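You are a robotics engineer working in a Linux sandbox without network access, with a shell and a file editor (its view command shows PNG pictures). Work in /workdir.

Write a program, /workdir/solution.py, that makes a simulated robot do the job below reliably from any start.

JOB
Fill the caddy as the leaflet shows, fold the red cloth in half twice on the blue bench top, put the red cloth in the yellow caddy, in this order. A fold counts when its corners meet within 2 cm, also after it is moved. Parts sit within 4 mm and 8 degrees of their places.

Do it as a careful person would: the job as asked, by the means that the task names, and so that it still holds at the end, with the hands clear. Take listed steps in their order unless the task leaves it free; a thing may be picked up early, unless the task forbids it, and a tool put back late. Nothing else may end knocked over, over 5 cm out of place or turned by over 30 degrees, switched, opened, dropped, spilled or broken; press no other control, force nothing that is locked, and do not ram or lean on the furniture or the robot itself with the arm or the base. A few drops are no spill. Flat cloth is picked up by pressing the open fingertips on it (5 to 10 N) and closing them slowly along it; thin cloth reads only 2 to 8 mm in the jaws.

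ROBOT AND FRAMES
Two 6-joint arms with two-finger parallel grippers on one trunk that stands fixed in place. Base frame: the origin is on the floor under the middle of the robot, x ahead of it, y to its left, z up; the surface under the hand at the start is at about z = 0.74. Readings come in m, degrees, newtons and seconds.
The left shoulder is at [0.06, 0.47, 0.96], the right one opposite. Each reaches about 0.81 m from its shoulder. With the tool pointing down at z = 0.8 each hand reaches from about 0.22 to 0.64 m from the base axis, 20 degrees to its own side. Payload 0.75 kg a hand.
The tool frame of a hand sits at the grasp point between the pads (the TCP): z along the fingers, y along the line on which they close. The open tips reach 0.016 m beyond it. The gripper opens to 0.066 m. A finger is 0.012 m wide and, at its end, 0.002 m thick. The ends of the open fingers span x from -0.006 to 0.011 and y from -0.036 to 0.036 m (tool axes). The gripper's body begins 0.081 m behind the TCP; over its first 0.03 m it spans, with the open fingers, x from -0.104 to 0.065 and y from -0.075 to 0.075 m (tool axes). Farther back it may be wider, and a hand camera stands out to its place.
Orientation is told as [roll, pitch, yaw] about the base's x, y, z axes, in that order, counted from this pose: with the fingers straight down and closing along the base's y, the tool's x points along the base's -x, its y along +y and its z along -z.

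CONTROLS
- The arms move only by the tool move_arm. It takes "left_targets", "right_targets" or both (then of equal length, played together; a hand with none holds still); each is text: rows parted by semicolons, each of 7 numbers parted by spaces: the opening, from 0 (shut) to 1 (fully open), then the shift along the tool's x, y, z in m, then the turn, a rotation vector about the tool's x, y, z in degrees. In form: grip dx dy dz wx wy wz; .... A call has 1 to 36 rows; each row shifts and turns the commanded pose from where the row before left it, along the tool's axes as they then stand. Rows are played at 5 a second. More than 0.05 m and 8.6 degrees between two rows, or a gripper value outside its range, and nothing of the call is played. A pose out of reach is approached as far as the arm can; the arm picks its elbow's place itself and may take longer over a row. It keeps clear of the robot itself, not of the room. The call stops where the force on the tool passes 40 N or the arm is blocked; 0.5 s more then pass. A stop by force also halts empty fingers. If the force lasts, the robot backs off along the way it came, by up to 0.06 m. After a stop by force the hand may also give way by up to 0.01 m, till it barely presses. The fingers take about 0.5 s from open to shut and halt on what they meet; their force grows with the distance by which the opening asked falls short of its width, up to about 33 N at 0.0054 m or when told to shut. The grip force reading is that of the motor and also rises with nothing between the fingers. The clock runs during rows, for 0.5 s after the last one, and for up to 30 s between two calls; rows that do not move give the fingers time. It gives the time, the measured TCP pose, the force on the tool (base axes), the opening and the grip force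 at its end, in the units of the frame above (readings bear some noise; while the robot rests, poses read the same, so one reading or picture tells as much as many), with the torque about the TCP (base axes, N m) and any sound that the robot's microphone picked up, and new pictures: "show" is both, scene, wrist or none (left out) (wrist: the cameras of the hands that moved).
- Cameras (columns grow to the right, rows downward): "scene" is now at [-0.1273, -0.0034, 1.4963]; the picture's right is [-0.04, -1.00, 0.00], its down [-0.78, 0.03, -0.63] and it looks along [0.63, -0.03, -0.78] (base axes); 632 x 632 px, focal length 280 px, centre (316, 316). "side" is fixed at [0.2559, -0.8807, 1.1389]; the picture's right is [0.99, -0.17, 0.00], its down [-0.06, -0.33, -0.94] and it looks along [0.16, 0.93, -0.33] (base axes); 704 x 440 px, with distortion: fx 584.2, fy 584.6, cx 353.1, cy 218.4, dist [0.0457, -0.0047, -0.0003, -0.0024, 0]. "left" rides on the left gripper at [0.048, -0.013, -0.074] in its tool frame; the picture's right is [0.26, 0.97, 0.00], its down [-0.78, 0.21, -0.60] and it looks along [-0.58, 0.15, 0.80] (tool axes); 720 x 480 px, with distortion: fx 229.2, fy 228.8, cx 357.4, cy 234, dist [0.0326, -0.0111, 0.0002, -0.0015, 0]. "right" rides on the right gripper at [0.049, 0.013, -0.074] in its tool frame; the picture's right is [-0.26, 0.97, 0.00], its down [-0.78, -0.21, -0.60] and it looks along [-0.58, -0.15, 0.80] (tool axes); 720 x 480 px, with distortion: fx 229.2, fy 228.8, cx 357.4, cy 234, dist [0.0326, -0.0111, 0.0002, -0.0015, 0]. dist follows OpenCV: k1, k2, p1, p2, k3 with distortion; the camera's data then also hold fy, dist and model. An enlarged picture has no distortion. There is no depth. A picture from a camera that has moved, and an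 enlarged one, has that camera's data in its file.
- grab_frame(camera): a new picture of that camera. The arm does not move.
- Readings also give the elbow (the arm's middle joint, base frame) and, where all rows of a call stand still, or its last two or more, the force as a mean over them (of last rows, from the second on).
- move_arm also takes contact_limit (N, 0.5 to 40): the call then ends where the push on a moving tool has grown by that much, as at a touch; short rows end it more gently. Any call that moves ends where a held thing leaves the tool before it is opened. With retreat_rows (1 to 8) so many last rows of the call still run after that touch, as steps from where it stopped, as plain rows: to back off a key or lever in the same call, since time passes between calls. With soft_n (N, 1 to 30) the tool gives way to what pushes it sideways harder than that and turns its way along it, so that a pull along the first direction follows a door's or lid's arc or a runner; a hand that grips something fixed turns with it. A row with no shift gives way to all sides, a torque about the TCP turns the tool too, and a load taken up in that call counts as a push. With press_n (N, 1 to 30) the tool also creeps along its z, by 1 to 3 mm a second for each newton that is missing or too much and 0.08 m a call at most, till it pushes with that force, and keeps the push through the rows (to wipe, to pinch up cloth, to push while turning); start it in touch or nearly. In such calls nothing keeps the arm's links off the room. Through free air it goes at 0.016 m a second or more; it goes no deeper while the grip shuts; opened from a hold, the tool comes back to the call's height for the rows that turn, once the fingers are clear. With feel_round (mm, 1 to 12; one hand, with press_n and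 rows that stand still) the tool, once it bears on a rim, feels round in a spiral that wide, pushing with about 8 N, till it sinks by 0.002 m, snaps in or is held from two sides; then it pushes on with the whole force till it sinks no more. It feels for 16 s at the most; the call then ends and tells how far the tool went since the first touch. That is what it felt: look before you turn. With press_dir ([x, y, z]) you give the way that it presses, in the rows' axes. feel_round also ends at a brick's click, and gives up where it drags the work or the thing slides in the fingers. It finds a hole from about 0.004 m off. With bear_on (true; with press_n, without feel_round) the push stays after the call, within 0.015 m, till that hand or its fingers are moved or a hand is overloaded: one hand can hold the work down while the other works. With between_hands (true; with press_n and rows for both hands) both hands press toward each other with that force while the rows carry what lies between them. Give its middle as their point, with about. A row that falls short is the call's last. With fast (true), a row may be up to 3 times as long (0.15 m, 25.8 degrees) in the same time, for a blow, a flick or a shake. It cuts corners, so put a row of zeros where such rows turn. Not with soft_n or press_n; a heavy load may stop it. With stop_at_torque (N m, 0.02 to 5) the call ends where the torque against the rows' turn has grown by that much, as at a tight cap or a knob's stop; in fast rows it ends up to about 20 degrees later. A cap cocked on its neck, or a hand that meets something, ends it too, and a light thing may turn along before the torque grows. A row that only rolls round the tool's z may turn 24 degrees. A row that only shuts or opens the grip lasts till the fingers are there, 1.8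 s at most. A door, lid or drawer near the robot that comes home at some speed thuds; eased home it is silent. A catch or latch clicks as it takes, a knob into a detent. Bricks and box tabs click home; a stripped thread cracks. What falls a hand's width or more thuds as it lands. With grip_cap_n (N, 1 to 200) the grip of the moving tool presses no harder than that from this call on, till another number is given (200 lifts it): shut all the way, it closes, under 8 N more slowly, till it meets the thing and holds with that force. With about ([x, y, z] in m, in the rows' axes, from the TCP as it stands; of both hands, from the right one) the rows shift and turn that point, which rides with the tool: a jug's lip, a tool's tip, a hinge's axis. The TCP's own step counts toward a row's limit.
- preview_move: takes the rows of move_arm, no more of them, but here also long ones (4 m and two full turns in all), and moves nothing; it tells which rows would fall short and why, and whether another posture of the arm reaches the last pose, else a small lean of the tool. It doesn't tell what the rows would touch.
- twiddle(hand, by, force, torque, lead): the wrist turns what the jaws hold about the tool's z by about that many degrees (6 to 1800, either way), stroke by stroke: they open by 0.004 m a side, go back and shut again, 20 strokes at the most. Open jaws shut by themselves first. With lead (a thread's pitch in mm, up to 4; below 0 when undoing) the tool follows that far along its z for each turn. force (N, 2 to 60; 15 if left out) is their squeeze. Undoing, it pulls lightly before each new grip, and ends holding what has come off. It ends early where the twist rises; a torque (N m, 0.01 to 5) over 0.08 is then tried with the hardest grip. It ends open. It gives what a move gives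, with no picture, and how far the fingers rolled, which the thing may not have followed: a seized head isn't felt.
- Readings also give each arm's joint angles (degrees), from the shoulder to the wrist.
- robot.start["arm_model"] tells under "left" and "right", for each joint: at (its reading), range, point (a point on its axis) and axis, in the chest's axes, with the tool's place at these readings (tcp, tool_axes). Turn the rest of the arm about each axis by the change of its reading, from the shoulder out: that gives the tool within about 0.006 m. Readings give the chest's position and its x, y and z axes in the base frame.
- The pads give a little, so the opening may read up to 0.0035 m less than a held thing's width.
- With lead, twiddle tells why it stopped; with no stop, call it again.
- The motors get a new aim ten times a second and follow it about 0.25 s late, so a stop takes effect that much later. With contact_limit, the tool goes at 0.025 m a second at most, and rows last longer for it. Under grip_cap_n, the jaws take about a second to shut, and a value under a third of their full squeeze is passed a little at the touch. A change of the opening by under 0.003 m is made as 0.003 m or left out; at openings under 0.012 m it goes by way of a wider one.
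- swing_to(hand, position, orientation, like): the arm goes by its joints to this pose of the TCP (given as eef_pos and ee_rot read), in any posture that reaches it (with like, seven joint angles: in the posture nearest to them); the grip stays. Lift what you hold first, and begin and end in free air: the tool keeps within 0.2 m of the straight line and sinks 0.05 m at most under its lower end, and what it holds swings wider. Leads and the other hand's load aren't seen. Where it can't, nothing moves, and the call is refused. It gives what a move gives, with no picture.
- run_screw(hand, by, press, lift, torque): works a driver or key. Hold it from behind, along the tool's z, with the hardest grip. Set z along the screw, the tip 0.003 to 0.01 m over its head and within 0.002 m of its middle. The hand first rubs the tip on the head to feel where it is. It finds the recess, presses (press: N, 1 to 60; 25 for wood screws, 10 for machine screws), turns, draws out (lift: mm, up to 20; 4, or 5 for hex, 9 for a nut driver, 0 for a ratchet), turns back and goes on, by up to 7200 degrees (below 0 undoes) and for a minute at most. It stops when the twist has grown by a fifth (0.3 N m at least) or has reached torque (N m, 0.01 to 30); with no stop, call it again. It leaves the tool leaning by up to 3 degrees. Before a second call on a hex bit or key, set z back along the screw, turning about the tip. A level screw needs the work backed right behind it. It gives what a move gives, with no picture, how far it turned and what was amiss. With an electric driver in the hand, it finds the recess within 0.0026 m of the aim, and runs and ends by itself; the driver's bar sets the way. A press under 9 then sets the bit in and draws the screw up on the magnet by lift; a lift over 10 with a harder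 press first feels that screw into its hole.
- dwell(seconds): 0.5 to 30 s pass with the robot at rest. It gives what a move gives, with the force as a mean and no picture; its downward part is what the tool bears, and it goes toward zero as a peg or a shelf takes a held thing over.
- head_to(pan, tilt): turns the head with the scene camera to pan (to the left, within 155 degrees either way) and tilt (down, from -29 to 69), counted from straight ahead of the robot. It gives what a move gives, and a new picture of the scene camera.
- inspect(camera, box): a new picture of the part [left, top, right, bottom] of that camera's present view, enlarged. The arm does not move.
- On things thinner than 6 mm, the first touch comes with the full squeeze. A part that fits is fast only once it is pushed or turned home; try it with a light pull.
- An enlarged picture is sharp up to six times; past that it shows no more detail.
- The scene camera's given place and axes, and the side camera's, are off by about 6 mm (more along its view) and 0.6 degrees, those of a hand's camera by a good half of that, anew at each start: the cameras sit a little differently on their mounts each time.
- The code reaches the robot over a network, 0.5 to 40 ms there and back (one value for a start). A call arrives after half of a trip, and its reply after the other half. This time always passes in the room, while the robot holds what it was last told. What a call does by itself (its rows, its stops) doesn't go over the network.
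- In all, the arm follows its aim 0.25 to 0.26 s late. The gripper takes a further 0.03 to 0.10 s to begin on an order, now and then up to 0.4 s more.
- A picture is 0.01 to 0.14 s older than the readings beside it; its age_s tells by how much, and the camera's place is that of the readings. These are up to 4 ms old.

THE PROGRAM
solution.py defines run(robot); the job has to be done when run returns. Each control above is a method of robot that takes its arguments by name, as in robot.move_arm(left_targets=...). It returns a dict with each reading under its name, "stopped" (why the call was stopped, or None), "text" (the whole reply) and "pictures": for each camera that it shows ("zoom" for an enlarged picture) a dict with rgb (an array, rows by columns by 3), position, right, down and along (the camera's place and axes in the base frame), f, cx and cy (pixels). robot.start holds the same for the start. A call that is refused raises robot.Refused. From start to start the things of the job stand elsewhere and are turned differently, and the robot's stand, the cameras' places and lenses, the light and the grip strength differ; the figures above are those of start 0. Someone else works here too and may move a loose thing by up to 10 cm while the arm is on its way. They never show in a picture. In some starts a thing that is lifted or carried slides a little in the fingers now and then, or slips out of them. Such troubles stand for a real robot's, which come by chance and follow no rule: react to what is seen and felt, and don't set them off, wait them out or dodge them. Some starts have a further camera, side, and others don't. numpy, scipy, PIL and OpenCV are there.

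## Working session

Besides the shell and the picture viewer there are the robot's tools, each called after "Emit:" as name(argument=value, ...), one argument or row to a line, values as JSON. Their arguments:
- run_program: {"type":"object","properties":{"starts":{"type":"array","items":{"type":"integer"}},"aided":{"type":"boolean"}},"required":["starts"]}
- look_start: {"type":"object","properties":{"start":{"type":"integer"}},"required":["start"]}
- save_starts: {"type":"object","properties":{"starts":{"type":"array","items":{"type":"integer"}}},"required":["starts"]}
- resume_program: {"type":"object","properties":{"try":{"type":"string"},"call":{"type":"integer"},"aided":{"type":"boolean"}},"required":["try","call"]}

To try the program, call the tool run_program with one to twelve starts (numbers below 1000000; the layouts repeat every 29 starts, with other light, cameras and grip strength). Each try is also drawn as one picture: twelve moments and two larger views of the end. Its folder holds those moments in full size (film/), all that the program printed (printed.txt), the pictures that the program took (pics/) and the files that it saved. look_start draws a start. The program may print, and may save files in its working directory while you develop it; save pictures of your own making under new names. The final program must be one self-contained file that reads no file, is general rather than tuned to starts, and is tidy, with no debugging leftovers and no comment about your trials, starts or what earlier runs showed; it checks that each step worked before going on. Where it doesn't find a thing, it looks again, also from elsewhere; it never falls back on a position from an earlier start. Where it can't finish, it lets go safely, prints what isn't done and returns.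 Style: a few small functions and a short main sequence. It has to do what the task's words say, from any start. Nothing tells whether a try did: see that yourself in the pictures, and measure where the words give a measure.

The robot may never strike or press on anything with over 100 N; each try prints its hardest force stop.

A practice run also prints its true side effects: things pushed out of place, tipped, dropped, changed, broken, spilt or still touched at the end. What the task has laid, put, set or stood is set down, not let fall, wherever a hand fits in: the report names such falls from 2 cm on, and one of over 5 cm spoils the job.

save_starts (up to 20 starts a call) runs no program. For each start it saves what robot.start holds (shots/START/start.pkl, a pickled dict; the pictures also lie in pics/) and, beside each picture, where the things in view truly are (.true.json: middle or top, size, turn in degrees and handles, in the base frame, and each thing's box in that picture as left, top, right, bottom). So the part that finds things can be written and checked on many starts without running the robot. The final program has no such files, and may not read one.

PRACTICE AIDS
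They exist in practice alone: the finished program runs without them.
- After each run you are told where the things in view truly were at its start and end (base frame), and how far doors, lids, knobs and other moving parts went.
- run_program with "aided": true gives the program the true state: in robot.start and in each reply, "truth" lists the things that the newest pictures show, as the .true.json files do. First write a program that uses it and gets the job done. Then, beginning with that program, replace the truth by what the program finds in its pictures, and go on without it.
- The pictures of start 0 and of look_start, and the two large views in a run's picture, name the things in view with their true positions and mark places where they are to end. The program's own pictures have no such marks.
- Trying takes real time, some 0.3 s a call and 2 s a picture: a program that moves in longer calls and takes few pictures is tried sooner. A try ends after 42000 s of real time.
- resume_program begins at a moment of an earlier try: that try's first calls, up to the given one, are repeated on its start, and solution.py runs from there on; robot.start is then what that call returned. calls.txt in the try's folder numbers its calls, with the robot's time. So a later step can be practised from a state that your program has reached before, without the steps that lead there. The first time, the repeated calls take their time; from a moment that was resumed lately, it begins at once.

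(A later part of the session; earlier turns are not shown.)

View /workdir/v/a.png

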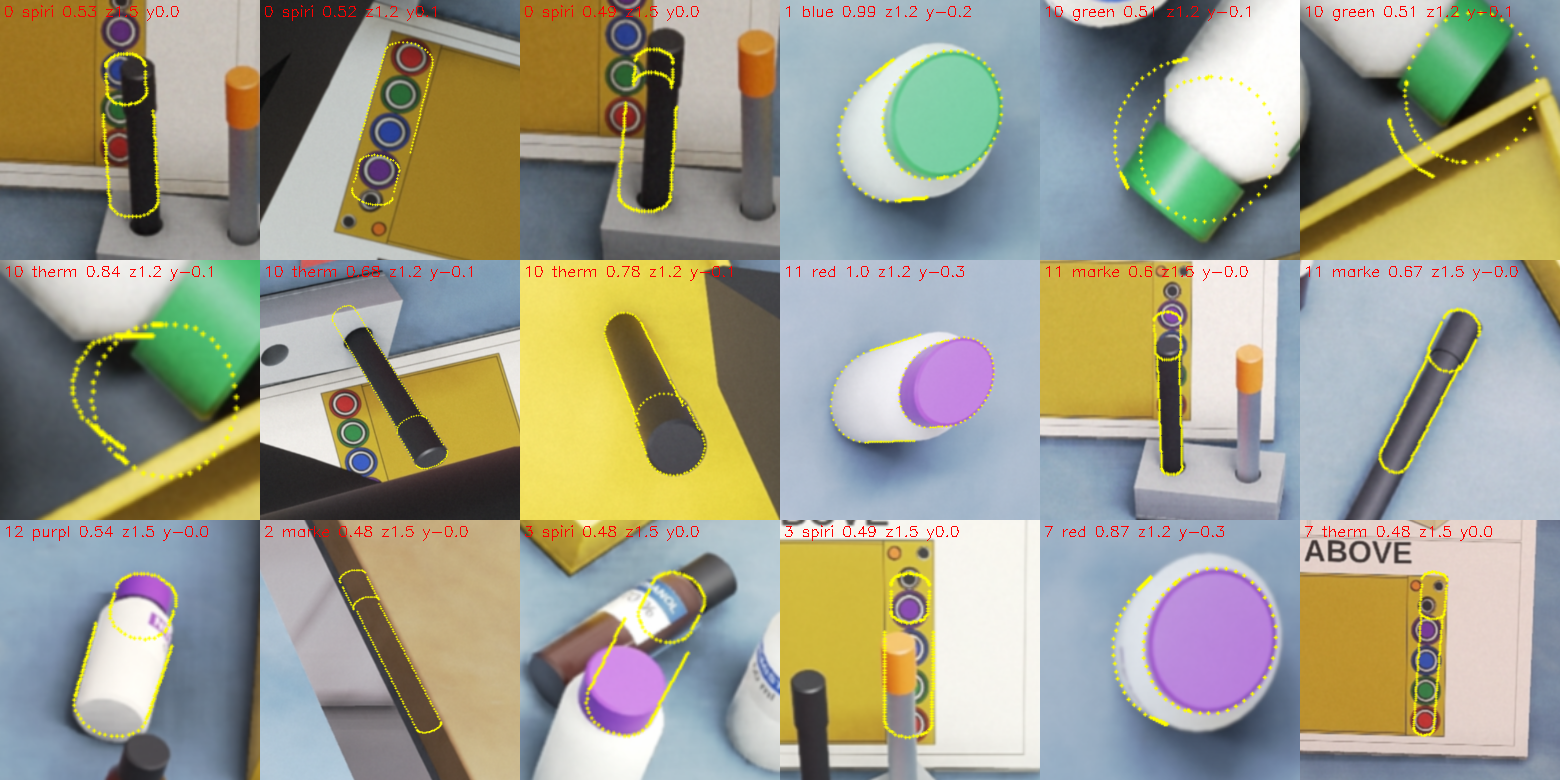

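```bash
cd /workdir && wc -l src/*.py && cat src/a_base.py src/b_view.py
```

```text
   114 src/a_base.py
   131 src/b_item.py
   280 src/b_view.py
   385 src/c_arm.py
   343 src/d_fill.py
    24 src/e1.py
    11 src/e10.py
     6 src/e11.py
    12 src/e12.py
     7 src/e13.py
    14 src/e14.py
    15 src/e15.py
    23 src/e16.py
     5 src/e17.py
     5 src/e18.py
    35 src/e19.py
    23 src/e2.py
    23 src/e20.py
     6 src/e21.py
     6 src/e22.py
     6 src/e23.py
     6 src/e24.py
    29 src/e3.py
    22 src/e4.py
    41 src/e5.py
    40 src/e6.py
    16 src/e7.py
    20 src/e8.py
    32 src/e9.py
   110 src/e_haul.py
   374 src/f_fold.py
     7 src/g1.py
     7 src/g2.py
    12 src/g3.py
   100 src/g_main.py
    13 src/h1.py
    43 src/h2.py
    35 src/h3.py
    30 src/h4.py
    14 src/h5.py
    25 src/i1.py
     1 src/i2.py
    34 src/j1.py
     8 src/j2.py
    41 src/j3.py
    30 src/j4.py
    15 src/k1.py
    26 src/k2.py
     8 src/l1.py
    11 src/l2.py
    20 src/l3.py
    29 src/p_cloth.py
    52 src/q_cloth.py
     4 src/r1.py
     4 src/r2.py
     6 src/r3.py
     5 src/r4.py
    40 src/s_cloth.py
   117 src/t_cloth.py
    43 src/u_cloth.py
    31 src/v_cloth.py
    73 src/vis0.py
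    82 src/w_cloth.py
   162 src/x_cloth.py
    64 src/x_dev.py
    51 src/x_dev2.py
     9 src/x_resume.py
    63 src/xlib.py
    53 src/y_cloth.py
    54 src/z_cloth.py
  3586 total
"""Fill the sampling caddy, fold the cloth twice and lay it in the caddy.

Poses are 4 x 4 matrices in the base frame; lengths are in metres.
"""
import collections
import contextlib
import itertools
import re

import cv2
import numpy as np
from scipy.spatial.transform import Rotation

inv, norm, rad = np.linalg.inv, np.linalg.norm, np.radians
UP = np.array([0.0, 0.0, 1.0])
DOWN = np.diag([-1.0, 1.0, -1.0])   # the tool's axes with the fingers straight down
TIP = np.array([[1, 0, 0, 0.0025], [0, 1, 0, 0], [0, 0, 1, 0.016], [0, 0, 0, 1]])   # between the fingertips
BENCH = 0.74
RIM = 0.034                         # height of the caddy's block of holes
WALL = 0.0255                       # height of the caddy's walls
FLOOR = 0.005                       # height of the caddy's floor
BAY = np.array([-0.028, 0, FLOOR])  # the middle of the caddy's open bay
HOLES = {                           # x, y and radius in the caddy's frame, as the leaflet shows
    "red": (0.1, -0.099, 0.0185), "green": (0.1, -0.052, 0.0185),
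    "blue": (0.1, -0.005, 0.0185), "purple": (0.1, 0.042, 0.0185),
    "spirit": (0.1, 0.079, 0.0134), "thermometer": (0.0825, 0.109, 0.0077),
    "marker": (0.1175, 0.109, 0.0077)}


class Trouble(Exception):
    """A step did not work."""


# ---------------------------------------------------------------- geometry

def turn(vector):
    return Rotation.from_rotvec(vector).as_matrix()


def frame(axes=np.eye(3), origin=(0, 0, 0)):
    pose = np.eye(4)
    pose[:3, :3], pose[:3, 3] = axes, origin
    return pose


def nudge(step):
    """The pose of a shift and a rotation vector."""
    return frame(turn(step[3:6]), step[:3])


def twist(pose):
    return np.r_[pose[:3, 3], Rotation.from_matrix(pose[:3, :3]).as_rotvec()]


def apply(pose, points):
    return np.asarray(points) @ pose[:3, :3].T + pose[:3, 3]


def apply_each(poses, edges):
    return np.einsum("kij,snj->skni", poses[:, :3, :3], edges) + poses[:, None, :3, 3]


def shifted(pose, by):
    return frame(pose[:3, :3], pose[:3, 3] + by)


def gap(start, goal):
    """Shift and rotation vector from one pose to another, in base axes."""
    return np.r_[(goal - start)[:3, 3], twist(goal @ inv(start))[3:]]


def blend(start, goal, share):
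    step = gap(start, goal) * share
    return frame(turn(step[3:]) @ start[:3, :3], start[:3, 3] + step[:3])


def unit(vector):
    return vector / (norm(vector, axis=-1, keepdims=True) + 1e-12)


def heading(vector):
    return np.arctan2(vector[1], vector[0])


def along(angle):
    return np.array([np.cos(angle), np.sin(angle), 0.0])


def tool_pose(point, yaw, tilt=0.0):
    """The fingers lean from straight down toward `yaw` and close level, across it."""
    return frame(turn(UP * yaw) @ turn([0, -tilt, 0]) @ DOWN, point)


def tip_pose(point, yaw, tilt=0.0, roll=0.0):
    """The same with the fingertips at the point, and rolled about the level line along `yaw`."""
    return frame(turn(along(yaw) * roll) @ tool_pose(point, yaw, tilt)[:3, :3], point) @ inv(TIP)


def leaned(pose, spin):
    """A tool's pose turned about its fingertips."""
    tips = pose @ TIP
    return frame(turn(spin) @ tips[:3, :3], tips[:3, 3]) @ inv(TIP)


def on_bench(point, yaw=0.0):
    return frame(turn(UP * yaw), (point[0], point[1], BENCH))


def slopes(function, at):
    """The value of a function and its Jacobian."""
    value = function(at)
    return value, np.stack([(function(at + 1e-5 * e) - value) / 1e-5 for e in np.eye(len(at))], 1)


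# ---------------------------------------------------------------- pictures

MOUNT_SPREAD = np.array([0.0025, 0.0025, 0.0035, 0.004, 0.004, 0.004])   # how far a hand's camera may sit off its place


class View:
    """A picture with its camera's pose and lens."""

    def __init__(self, picture):
        axes = np.c_[picture["right"], picture["down"], picture["along"]]
        self.rgb = cv2.GaussianBlur(picture["rgb"].astype(np.float32), (0, 0), 0.8)
        self.told = frame(Rotation.from_matrix(axes).as_matrix(), picture["position"])
        self.pose = self.told
        self.focal = np.array([picture["f"], picture.get("fy", picture["f"])])
        self.centre = np.array([picture["cx"], picture["cy"]]) - 0.5
        self.dist = np.array(picture.get("dist", np.zeros(5)), float)

    def pixel(self, points, pose=None):
        """Where points of the base frame show; those behind the camera fall outside."""
        local = apply(inv(self.pose if pose is None else pose), points)
        x, y = (np.clip(local[..., i] / np.maximum(local[..., 2], 1e-4), -2.2, 2.2) for i in (0, 1))
        k1, k2, p1, p2, k3 = self.dist
        r = np.minimum(x * x + y * y, 4)
        return self.centre + self.focal * np.stack(
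            [x * k + 2 * p1 * x * y + p2 * (r + 2 * x * x), y * k + p1 * (r + 2 * y * y) + 2 * p2 * x * y], -1)

    def on_plane(self, pixels, height):
        """The points at a given height that show at pixels of an undistorted picture."""
        flat = (pixels - self.centre) / self.focal
        rays = np.insert(flat, 2, 1, axis=-1) @ self.pose[:3, :3].T
        return self.pose[:3, 3] + rays * (height - self.pose[2, 3]) / rays[..., 2:]

    def outline(self, mask, height):
        """The outline of the mask's largest patch, taken to lie at a given height."""
        mask = cv2.morphologyEx(mask.astype(np.uint8), cv2.MORPH_CLOSE, np.ones((3, 3)))
        patches = cv2.findContours(mask, cv2.RETR_EXTERNAL, cv2.CHAIN_APPROX_NONE)[0]
        if not patches:
            raise Trouble("nothing of that colour is in view")
        return self.on_plane(max(patches, key=cv2.contourArea)[:, 0], height)

    def blank(self, image, points):
        """Clear the part of an image that the points span."""
        return cv2.fillConvexPoly(image, cv2.convexHull(self.pixel(points).astype(np.int32)), 0)

    def box(self, points):
        """The part of the picture that holds the points."""
        pixels, size = self.pixel(points), np.array(self.rgb.shape[1::-1])
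        low, high = np.clip(pixels.min(0), 0, size), np.clip(pixels.max(0), 0, size)
        half = size / 2 * np.clip(((high - low) / size).max(), 1 / 6, 1)
        middle = np.clip((low + high) / 2, half, size - half)
        return [int(round(v)) for v in np.r_[middle - half, middle + half]]


def sample(image, pixels):
    pixels = pixels.astype(np.float32)
    return cv2.remap(image, pixels[..., 0], pixels[..., 1], cv2.INTER_LINEAR, borderValue=(np.nan,) * 4)


def yellowness(rgb):
    """From 0.2 to 0.6 on the caddy, about 0 on wood and white, below 0 on the bench."""
    red, green, blue = np.moveaxis(rgb, -1, 0)
    return (green - blue - np.abs(red - green)) / (rgb.max(-1) + 10)


def middles(ends):
    """Middle and outward normal of short edges given by the pixels of their two ends."""
    return ends.mean(0), unit((ends[1] - ends[0])[..., ::-1] * [-1, 1])


def fit_edges(project, strength, spread, reaches):
    """Fit a model's edges to a picture.

    project(x) gives the edges' ends in pixels, strength(pixels) the step across them along
    rows of pixels; spread is the prior's deviation of x. Gives x, its information matrix and
    which edges were met.
    """
    x, prior = np.zeros(len(spread)), np.diag(1 / np.square(spread))
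    for reach in reaches:
        middle, normal = middles(project(x))
        steps = np.arange(-reach - 2, reach + 2.1, 0.5)
        step = np.nan_to_num(strength(middle[:, None] + steps[:, None] * normal[:, None]))
        peaks = (step[:, 1:-1] > 1) & (step[:, 1:-1] >= np.maximum(step[:, :-2], step[:, 2:]))
        steps, seen = steps[2:-2], peaks.any(1)
        best = np.argmax(peaks * (step * np.exp(-0.5 * (steps / reach) ** 2))[:, 1:-1], 1) + 1
        before, peak, after = (step[np.arange(len(step)), best + i] for i in (-1, 0, 1))
        fine = 0.25 * np.clip((before - after) / np.minimum(before - 2 * peak + after, -1e-6), -2, 2)
        found = middle + (steps[best] + fine)[:, None] * normal
        for scale in reach / np.array([3, 3, 5, 5]):
            miss, slope = slopes(lambda y: ((project(y).mean(0) - found) * normal).sum(1), x)
            weight = seen / (2 * scale * (1 + (miss / scale) ** 2)) ** 2
            information = slope.T @ (slope * weight[:, None])
            x = x - np.linalg.solve(information + prior, slope.T @ (weight * miss) + prior @ x)
    return x, information, seen & (np.abs(miss) < reaches[-1] / 3)


def fit_fingers(view, mount):
    """The error of a hand camera's mount, from the dark ends of the open fingers; its information; the edges met."""
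    outline = np.array([(0.0167, 0.0509, -0.024), (0.0082, 0.0346, 0.016), (0.0082, 0.033, 0.016),
                        (-0.0017, 0.033, 0.016), (-0.0043, 0.033, 0.002)])
    lines = [np.linspace(a, b, int(norm(b - a) / 0.0015) + 1)[1:-1] for a, b in itertools.pairwise(outline)]
    edges = np.concatenate([[line[:-1], line[1:]] for line in lines], 1)
    edges, bright = np.concatenate([edges, edges[::-1] * [1, -1, 1]], 1), view.rgb.max(2)

    def strength(pixels):
        rows = sample(bright, pixels)
        return (rows[:, 4:] - rows[:, :-4]) / 8

    def fit(start):
        x, information, met = fit_edges(lambda x: view.pixel(edges, mount @ nudge(start + x)), strength,
                                        2 * MOUNT_SPREAD, (12, 8, 5, 3, 3))
        return start + x, information, met

    return max((fit(np.r_[shift, np.zeros(4)]) for shift in itertools.product((-0.005, 0, 0.005), repeat=2)),
               key=lambda fit: fit[2].sum())


# ---------------------------------------------------------------- the caddy

def caddy_edges(eye):
    """Short edges on the caddy's outline and round its holes, seen from a point; all in the caddy's frame.

    The yellow lies to their left. Also tells which of them are rims of plain holes.
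    """
    corners = [(-0.13, -0.124), (0.07, -0.124), (0.13, -0.124), (0.13, 0.124), (0.07, 0.124), (-0.13, 0.124)]
    edges = []
    for a, b in itertools.pairwise(np.insert(corners + corners[:1], 2, 0, axis=1)):
        height = 0 if np.cross(eye - a, b - a)[2] > 0 else RIM if min(a[0], b[0]) > 0 else WALL
        shares = np.arange(0.0035, norm(b - a), 0.007)
        edges += [(a + unit(b - a) * share + UP * height, unit(b - a), False) for share in shares]
    for (x, y, radius), angle in itertools.product(HOLES.values(), rad(np.arange(0, 360, 12))):
        plain = radius < 0.015
        edges.append(([x, y, RIM] + along(angle) * (radius if plain else 0.0227), along(angle - np.pi / 2), plain))
    points, ways, plain = map(np.array, zip(*edges))
    return points + 0.0005 * np.array([-1, 1])[:, None, None] * ways, plain


def best_overlap(view, poses, blur=2):
    """Of many similar poses of the caddy, the one whose edges lie best on the picture's."""
    edges, plain = caddy_edges(apply(inv(poses[len(poses) // 2]), view.pose[:3, 3]))
    score = cv2.GaussianBlur(np.clip(yellowness(view.rgb), 0, 0.2), (0, 0), blur)
    middle, normal = middles(view.pixel(apply_each(poses, edges[:, ~plain])))
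    inner, outer = (sample(score, middle + side * blur * normal) for side in (-1.5, 1.5))
    return poses[np.argmax(np.nansum(inner - outer, 1))]


def fit_caddy(view, caddy, spread=(0.01, 0.04), reaches=(24, 14, 8, 5, 3, 3)):
    """The camera pose from which the caddy looks as it does, its information, and the edges met."""
    edges, plain = caddy_edges(apply(inv(caddy), view.pose[:3, 3]))
    edges = apply(caddy, edges)

    def strength(pixels):
        rows = sample(view.rgb, pixels)
        wide = np.pad(rows, ((0, 0), (8, 3), (0, 0)), "edge")
        yellow, red = yellowness(wide), wide[..., 0] + 1
        inner = np.minimum(yellow[:, :-15], yellow[:, 5:-10])
        fall = np.where(plain[:, None], 1 - red[:, 15:] / red[:, 5:-10], inner - yellow[:, 15:])
        return norm(rows[:, :-4] - rows[:, 4:], axis=2) / 12 * np.clip(fall / 0.08 - 1, 0, 1) * (inner > 0.06)

    x, information, met = max((fit_edges(lambda x: view.pixel(edges, view.pose @ nudge(x)), strength, np.repeat(spread, 3),
                                         reaches[first:]) for first in range(len(reaches) - 2)), key=lambda fit: fit[2].sum())
    return view.pose @ nudge(x), information, met


def search_caddy(view, caddy):
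    """The same for a camera whose pose is only roughly known."""
    spins = turn(rad(list(itertools.product(range(-8, 9), range(-8, 9), range(-10, 11, 2)))))
    seen, fits = best_overlap(view, np.array([view.pose @ frame(spin) @ inv(view.pose) @ caddy for spin in spins]), 4), []
    for lean in ((0, 0, 0), (0.04, 0, 0), (-0.04, 0, 0), (0, 0.04, 0), (0, -0.04, 0)):
        guess = seen @ frame(turn(lean))
        eye, information, met = fit_caddy(view, guess)
        fits.append((caddy @ inv(guess) @ eye, information, met))
    return max(fits, key=lambda fit: fit[2].sum())


def spot_caddy(view):
    """The square of the caddy's size that best covers a scene picture's largest yellow patch."""
    outline, squares = view.outline(yellowness(view.rgb) > 0.17, BENCH + 0.015), []
    for yaw in rad(np.arange(0, 90, 1.5)):
        plan = on_bench(outline.mean(0), yaw) @ frame(origin=(-0.32, -0.32, 0))
        top = cv2.fillPoly(np.zeros((160, 160), np.float32), [np.int32(apply(inv(plan), outline)[:, :2] / 0.004 + 0.5)], 1)
        _, score, _, place = cv2.minMaxLoc(cv2.blur(top, (57, 57)) + cv2.blur(top, (65, 65)) - cv2.blur(top, (75, 75)))
        squares.append((score, yaw, *apply(plan, np.r_[place, 0] * 0.004)))
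    _, yaw, *point = max(squares)
    return on_bench(point, yaw)


def find_caddy(view):
    """Search an enlarged scene picture for the caddy's pose."""
    square, fits = spot_caddy(view), []
    for quarter in (0, 90, 180, 270):
        caddy = square @ frame(turn(UP * rad(quarter)))
        for shifts, spins, blur in ((np.arange(-10, 11) * 0.006, np.arange(-9, 10, 3), 5), (np.arange(-4, 5) * 0.003, range(-3, 4), 2)):
            poses = [caddy @ frame(turn(UP * rad(spin))) for spin in spins]
            caddy = best_overlap(view, np.array([shifted(pose, (x, y, 0)) for pose in poses for x in shifts for y in shifts]), blur)
        eye, _, met = fit_caddy(view, caddy, (0.02, 0.03), (8, 5, 3, 3))
        fits.append((view.pose @ inv(eye) @ caddy, met.sum()))
    pose, met = max(fits, key=lambda fit: fit[1])
    if met < 120:
        raise Trouble("the caddy isn't in this picture")
    return pose


# ---------------------------------------------------------------- the cloth and the bench

def redness(rgb):
    """About 0.6 on the cloth; below 0.2 on the bench, the caddy and wood."""
    red, green, blue = np.moveaxis(rgb, -1, 0)
    return (red - green - np.abs(green - blue)) / (red + 20)


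class Cloth:
    """The cloth as a picture shows it. Its corners go near left, near right, far right, far left."""

    def __init__(self, view):
        self.view, self.outline = view, view.outline(redness(view.rgb) > 0.2, BENCH + 0.002)
        angle = rad((cv2.minAreaRect(self.outline[:, :2].astype(np.float32))[2] + 45) % 90 - 45)
        self.corners = np.array([self.outline[np.argmax(self.outline @ along(angle + way))]
                                 for way in rad([135, 225, 315, 45])])
        self.middle = self.corners.mean(0)
        self.leftward = unit(self.corners[0] - self.corners[1])
        self.ahead = np.cross(self.leftward, UP)
        self.width = norm(self.corners[0] - self.corners[1])
        self.sides = norm(self.corners[[3, 2]] - self.corners[[0, 1]], axis=1)
        self.depth = self.sides.max()

    def rim(self, point, way):
        """Where the outline is met from a point within it, along a way."""
        offsets = self.outline - point
        ahead = offsets[(np.abs(offsets @ np.cross(UP, way)) < 0.02) & (offsets @ way > 0)] @ way
        if not len(ahead):
            raise Trouble("the cloth is out of shape")
        return point + way * np.median(ahead)

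    def side_frame(self, right, length):
        """A frame at a right corner, with its y along the near or far side there, fitted over some length."""
        across, onward = ((self.outline - self.corners[right]) @ way for way in (self.leftward, self.ahead))
        side = (np.abs(onward) < 0.035) & (across > 0.02) & (across < length)
        if side.sum() < 10:
            raise Trouble("the cloth is out of shape")
        return on_bench(self.corner(right), heading(self.ahead) - np.polyfit(across[side], onward[side], 1)[0])

    def corner(self, which, later=None):
        """A corner of the box that holds all the layers there, in this picture or a later one."""
        ways, outline = np.array([self.ahead, self.leftward]), (Cloth(later) if later else self).outline
        ways *= np.sign(ways @ (self.corners[which] - self.middle))[:, None]
        corner = outline[np.argmax(outline @ ways.sum(0))]
        near = outline[norm(outline - corner, axis=1) < 0.04]
        return np.percentile(near @ ways.T, 92, axis=0) @ ways + UP * BENCH

    def shows(self, view):
        """Whether another picture has red all over the cloth's inner part, wherever no finger hides it."""
        rgb = sample(view.rgb, view.pixel(0.7 * self.outline[None] + 0.3 * self.middle))
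        red = redness(rgb)[rgb.max(-1) > 70] > 0.2
        return red.sum() > 0.9 * len(red)

    def fit(self, view):
        """The camera pose from which the outline looks as it does, its information, and the edges met."""
        red, edges = redness(view.rgb), np.stack([self.outline[:-12:8], self.outline[12::8]])

        def strength(pixels):
            rows = sample(red, pixels)
            return (rows[:, :-4] - rows[:, 4:]) / 0.1 * (sample(view.rgb.max(2), pixels)[:, 4:] > 70)

        x, information, met = fit_edges(lambda x: view.pixel(edges, view.pose @ nudge(x)),
                                        strength, np.repeat([0.008, 0.015], 3), (24, 12, 6, 4))
        return view.pose @ nudge(x), information, met


def find_brink(view, xs, ys):
    """Which of the ys is the bench's left edge, where its blue gives way to the pale wall beyond."""
    rgb = sample(view.rgb, view.pixel(np.stack(np.broadcast_arrays(xs[:, None], ys, BENCH), -1)))
    inner, outer = rgb[:, :-8] + 1, rgb[:, 8:] + 1
    steps = np.log(outer[..., 0] / inner[..., 0])
    fading = np.log(inner[..., 2] / outer[..., 2]) + steps
    steps = np.where((inner[..., 2] > np.maximum(inner[..., 0], 70)) & (fading > 0.1), steps, 0)
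    score = np.convolve(np.nan_to_num(steps).clip(0).mean(0), np.ones(5) / 5, "same")
    if score.max() < 0.03:
        raise Trouble("the bench's edge isn't in view")
    return ys[4 + score.argmax()]
```

```bash
cd /workdir && cat src/b_item.py
```

```text
# ---------------------------------------------------------------- the parts

Part = collections.namedtuple("Part", "name cap body height radius shoulder cap_radius cap_foot grip")
BOTTLE = (0.085, 0.0177, 0.06, 0.0135, 0.07, 0.087)
PEN = (0.125, 0.0067, 0.1, 0.0077, 0.1, 0.114)
PARTS = [*(Part(colour, colour, "white", *BOTTLE) for colour in ("purple", "blue", "green", "red")),
         Part("spirit", "black", "black", 0.089, 0.0124, 0.062, 0.0095, 0.072, 0.089),
         Part("thermometer", "orange", "grey", *PEN), Part("marker", "black", "black", *PEN)]

UPRIGHT = [np.eye(3)]               # the axes of a part that stands, and of one that has fallen over
LYING = [turn(UP * yaw) @ turn([0, np.pi / 2, 0]) for yaw in rad(np.arange(0, 360, 6))]

PALETTE = [                         # how things show, in shade and in gloss
    ("bench", 130, 155, 180), ("bench", 158, 176, 200), ("white", 215, 215, 215), ("grey", 115, 120, 132),
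    ("black", 55, 52, 56), ("black", 85, 84, 90), ("yellow", 200, 175, 50), ("yellow", 235, 225, 150),
    ("yellow", 160, 130, 30), ("orange", 225, 135, 50), ("orange", 230, 160, 95), ("purple", 170, 88, 208),
    ("blue", 70, 125, 215), ("blue", 105, 155, 230), ("green", 80, 187, 117), ("red", 217, 86, 85),
    ("red", 225, 135, 133)]


def colours(view):
    """For each pixel, the name of the nearest colour of the palette; the bench sets the white balance."""
    def tone(rgb):
        return np.log(np.asarray(rgb) + 12) @ [[1.6, 0, 0.15], [-1.6, 1, 0.15], [0, -1, 0.15]]

    ahead = view.on_plane(np.indices(view.rgb.shape[:2])[::-1].transpose(1, 2, 0), BENCH)[..., 0]
    bench = view.rgb[(view.rgb[..., 2] > 1.1 * view.rgb[..., 0] + 5) & (ahead > 0.25) & (ahead < 0.85)]
    gains = PALETTE[0][1:] / np.median(bench, 0) if len(bench) else np.ones(3)
    tones = tone(view.rgb * np.sqrt(gains * gains.mean()))
    return np.array([name for name, *_ in PALETTE])[np.argmin([norm(tones - tone(rgb), axis=2) for _, *rgb in PALETTE], 0)]


def coverage(view, mask, feet, axis, heights, widths):
    """For each foot of a part, the share of points at these heights and sideways offsets that fall on the mask."""
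    sides = unit(np.cross(axis, feet - view.pose[:3, 3]))[:, None]
    height, width = np.array(list(itertools.product(heights, widths))).T[..., None]
    return np.nan_to_num(sample(mask.astype(np.float32), view.pixel(feet[:, None] + axis * height + sides * width))).mean(1)


def likeness(view, masks, part, feet, axis):
    """For each foot, how well the colours on and round the part's cap and body fit, from 0 to 1."""
    def share(which, heights, widths):
        return coverage(view, masks[which], feet, axis, heights, widths)

    cap, body = np.linspace(part.cap_foot, part.height, 4), np.linspace(part.height - 0.08, part.cap_foot - 0.025, 5)
    inside, outside = np.array([-0.7, 0, 0.7]), np.array([-1, 1])
    return (share(0, cap, inside * part.cap_radius) * (0.4 + 0.6 * share(1, body, inside * part.radius))
            * (1 - share(0, cap, outside * (part.cap_radius + 0.004)))
            * (1 - share(0, [part.height + 1.5 * part.cap_radius + 0.004], inside * part.cap_radius) / 2)
            * (1 - share(1, body, outside * (part.radius + 0.004))))


def find_part(view, part, attitudes):
    """The likeliest poses of a part in a picture, best first; it is UPRIGHT or LYING."""
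    tones = colours(view)
    masks, cap = (tones == part.cap, tones == part.body), (part.cap_foot + part.height) / 2
    height = BENCH + 0.002 + (cap if attitudes is UPRIGHT else part.radius)
    caps = view.on_plane(np.argwhere(masks[0][::2, ::2])[:, ::-1] * 2, height)
    caps = caps[(caps[:, 0] > 0.17) & (caps[:, 0] < 0.8)][:30000]
    caps = caps[::1 + len(caps) * len(attitudes) // 200000]
    scores = np.array([likeness(view, masks, part, caps - axes[:, 2] * cap, axes[:, 2]) for axes in attitudes if len(caps)])
    for _ in range(4):
        if scores.max(initial=0) > 0.15:
            which, where = np.unravel_index(scores.argmax(), scores.shape)
            yield frame(attitudes[which], caps[where]) @ frame(origin=-UP * cap)
            scores = scores * (norm(caps - caps[where], axis=1) > 0.03)


def settled(part, pose):
    """A part's seen pose, turned about its cap till it is upright or level."""
    axes = UPRIGHT[0] if pose[2, 2] > 0.5 else turn(UP * heading(pose[:, 2])) @ LYING[0]
    return frame(axes, apply(pose, UP * part.grip)) @ frame(origin=-UP * part.grip)


def part_edges(part, eye):
    """Short edges on a part's outline and under its cap, seen from a point; all in the part's frame."""
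    facing, edges = heading(eye), []
    for radius, low, high in ((part.radius, 0.001, part.shoulder), (part.cap_radius, part.cap_foot, part.height - 0.001)):
        half = np.arccos(min(radius / norm(eye[:2]), 1))
        for side, z in itertools.product((-half, half), np.arange(low + 0.002, high - 0.002, 0.002)):
            edges.append([along(facing + side) * radius + UP * (z + end) for end in (0, 0.0005)])
        rims = [(low, eye[2] > 0 or low > 0.001)] + [(high, eye[2] < high)] * (low > 0.001)
        for z, near in rims:
            for angle in np.linspace(-half, half, 20) if near else np.linspace(half, 2 * np.pi - half, 28):
                edges.append([along(facing + angle + end) * radius + UP * z for end in (-0.02, 0.02)])
    return np.transpose(edges, (1, 0, 2))


def contrast(before, after):
    """Over 1 where two colours differ clearly."""
    return norm(before - after, axis=-1) / (0.0125 * (before + after).mean(-1) + 2)


def fit_part(view, part, pose, spread):
    """A part's pose (origin at its foot) fitted to a picture, and the share of its edges there that were met.

    The spread bounds the shift of its top and its lean from the given pose.
    """
    edges = part_edges(part, apply(inv(pose), view.pose[:3, 3])) - UP * part.height
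    smooth, blurred = (cv2.GaussianBlur(view.rgb, (0, 0), sigma) for sigma in (1, 2.5))
    steps = np.random.default_rng(0).uniform(-1, 1, (3000, 6)) * np.r_[spread, 0]
    tops = pose @ frame(origin=UP * part.height) @ np.array([nudge(step) for step in steps])
    middle, normal = middles(view.pixel(apply_each(tops, edges[:, ::2])))
    scores = np.nansum(np.minimum(contrast(sample(blurred, middle + 2 * normal), sample(blurred, middle - 2 * normal)), 6), 1)

    def strength(pixels):
        rows = sample(smooth, pixels)
        return np.log2(1 + contrast(rows[:, :-4], rows[:, 4:]))

    fits = []
    for top in tops[np.argsort(-scores)[:6]]:
        x, _, met = fit_edges(lambda x: view.pixel(apply(top @ nudge(np.r_[x, 0]), edges)), strength,
                              np.array(spread) / 2, (10, 6, 4, 3, 3))
        top = top @ nudge(np.r_[x, 0])
        shown = np.isfinite(sample(smooth[..., 0], view.pixel(apply(top, edges)))).mean()
        fits.append((top @ frame(origin=-UP * part.height), met.mean() / max(shown, 0.6)))
    return max(fits, key=lambda fit: fit[1])


def fit_near(view, part, pose):
    """The same for a part near a pose; where its edges are faint, the search starts from its colours."""
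    fits = [fit_part(view, part, pose, (0.015, 0.015, 0.009, 0.02, 0.02))]
    if fits[0][1] < 0.55:
        fits += [fit_part(view, part, pose, spread)
                 for spread in ((0.027, 0.027, 0.012, 0.03, 0.03), (0.012, 0.012, 0.009, 0.13, 0.13))]
        seeded = [fit_part(view, part, guess, (0.004, 0.004, 0.008, 0.02, 0.02))
                  for guess in find_part(view, part, UPRIGHT if pose[2, 2] > 0.5 else LYING)]
        fits += [fit for fit in seeded if norm((fit[0] - pose)[:2, 3]) < 0.03]
    return max(fits, key=lambda fit: fit[1])
```

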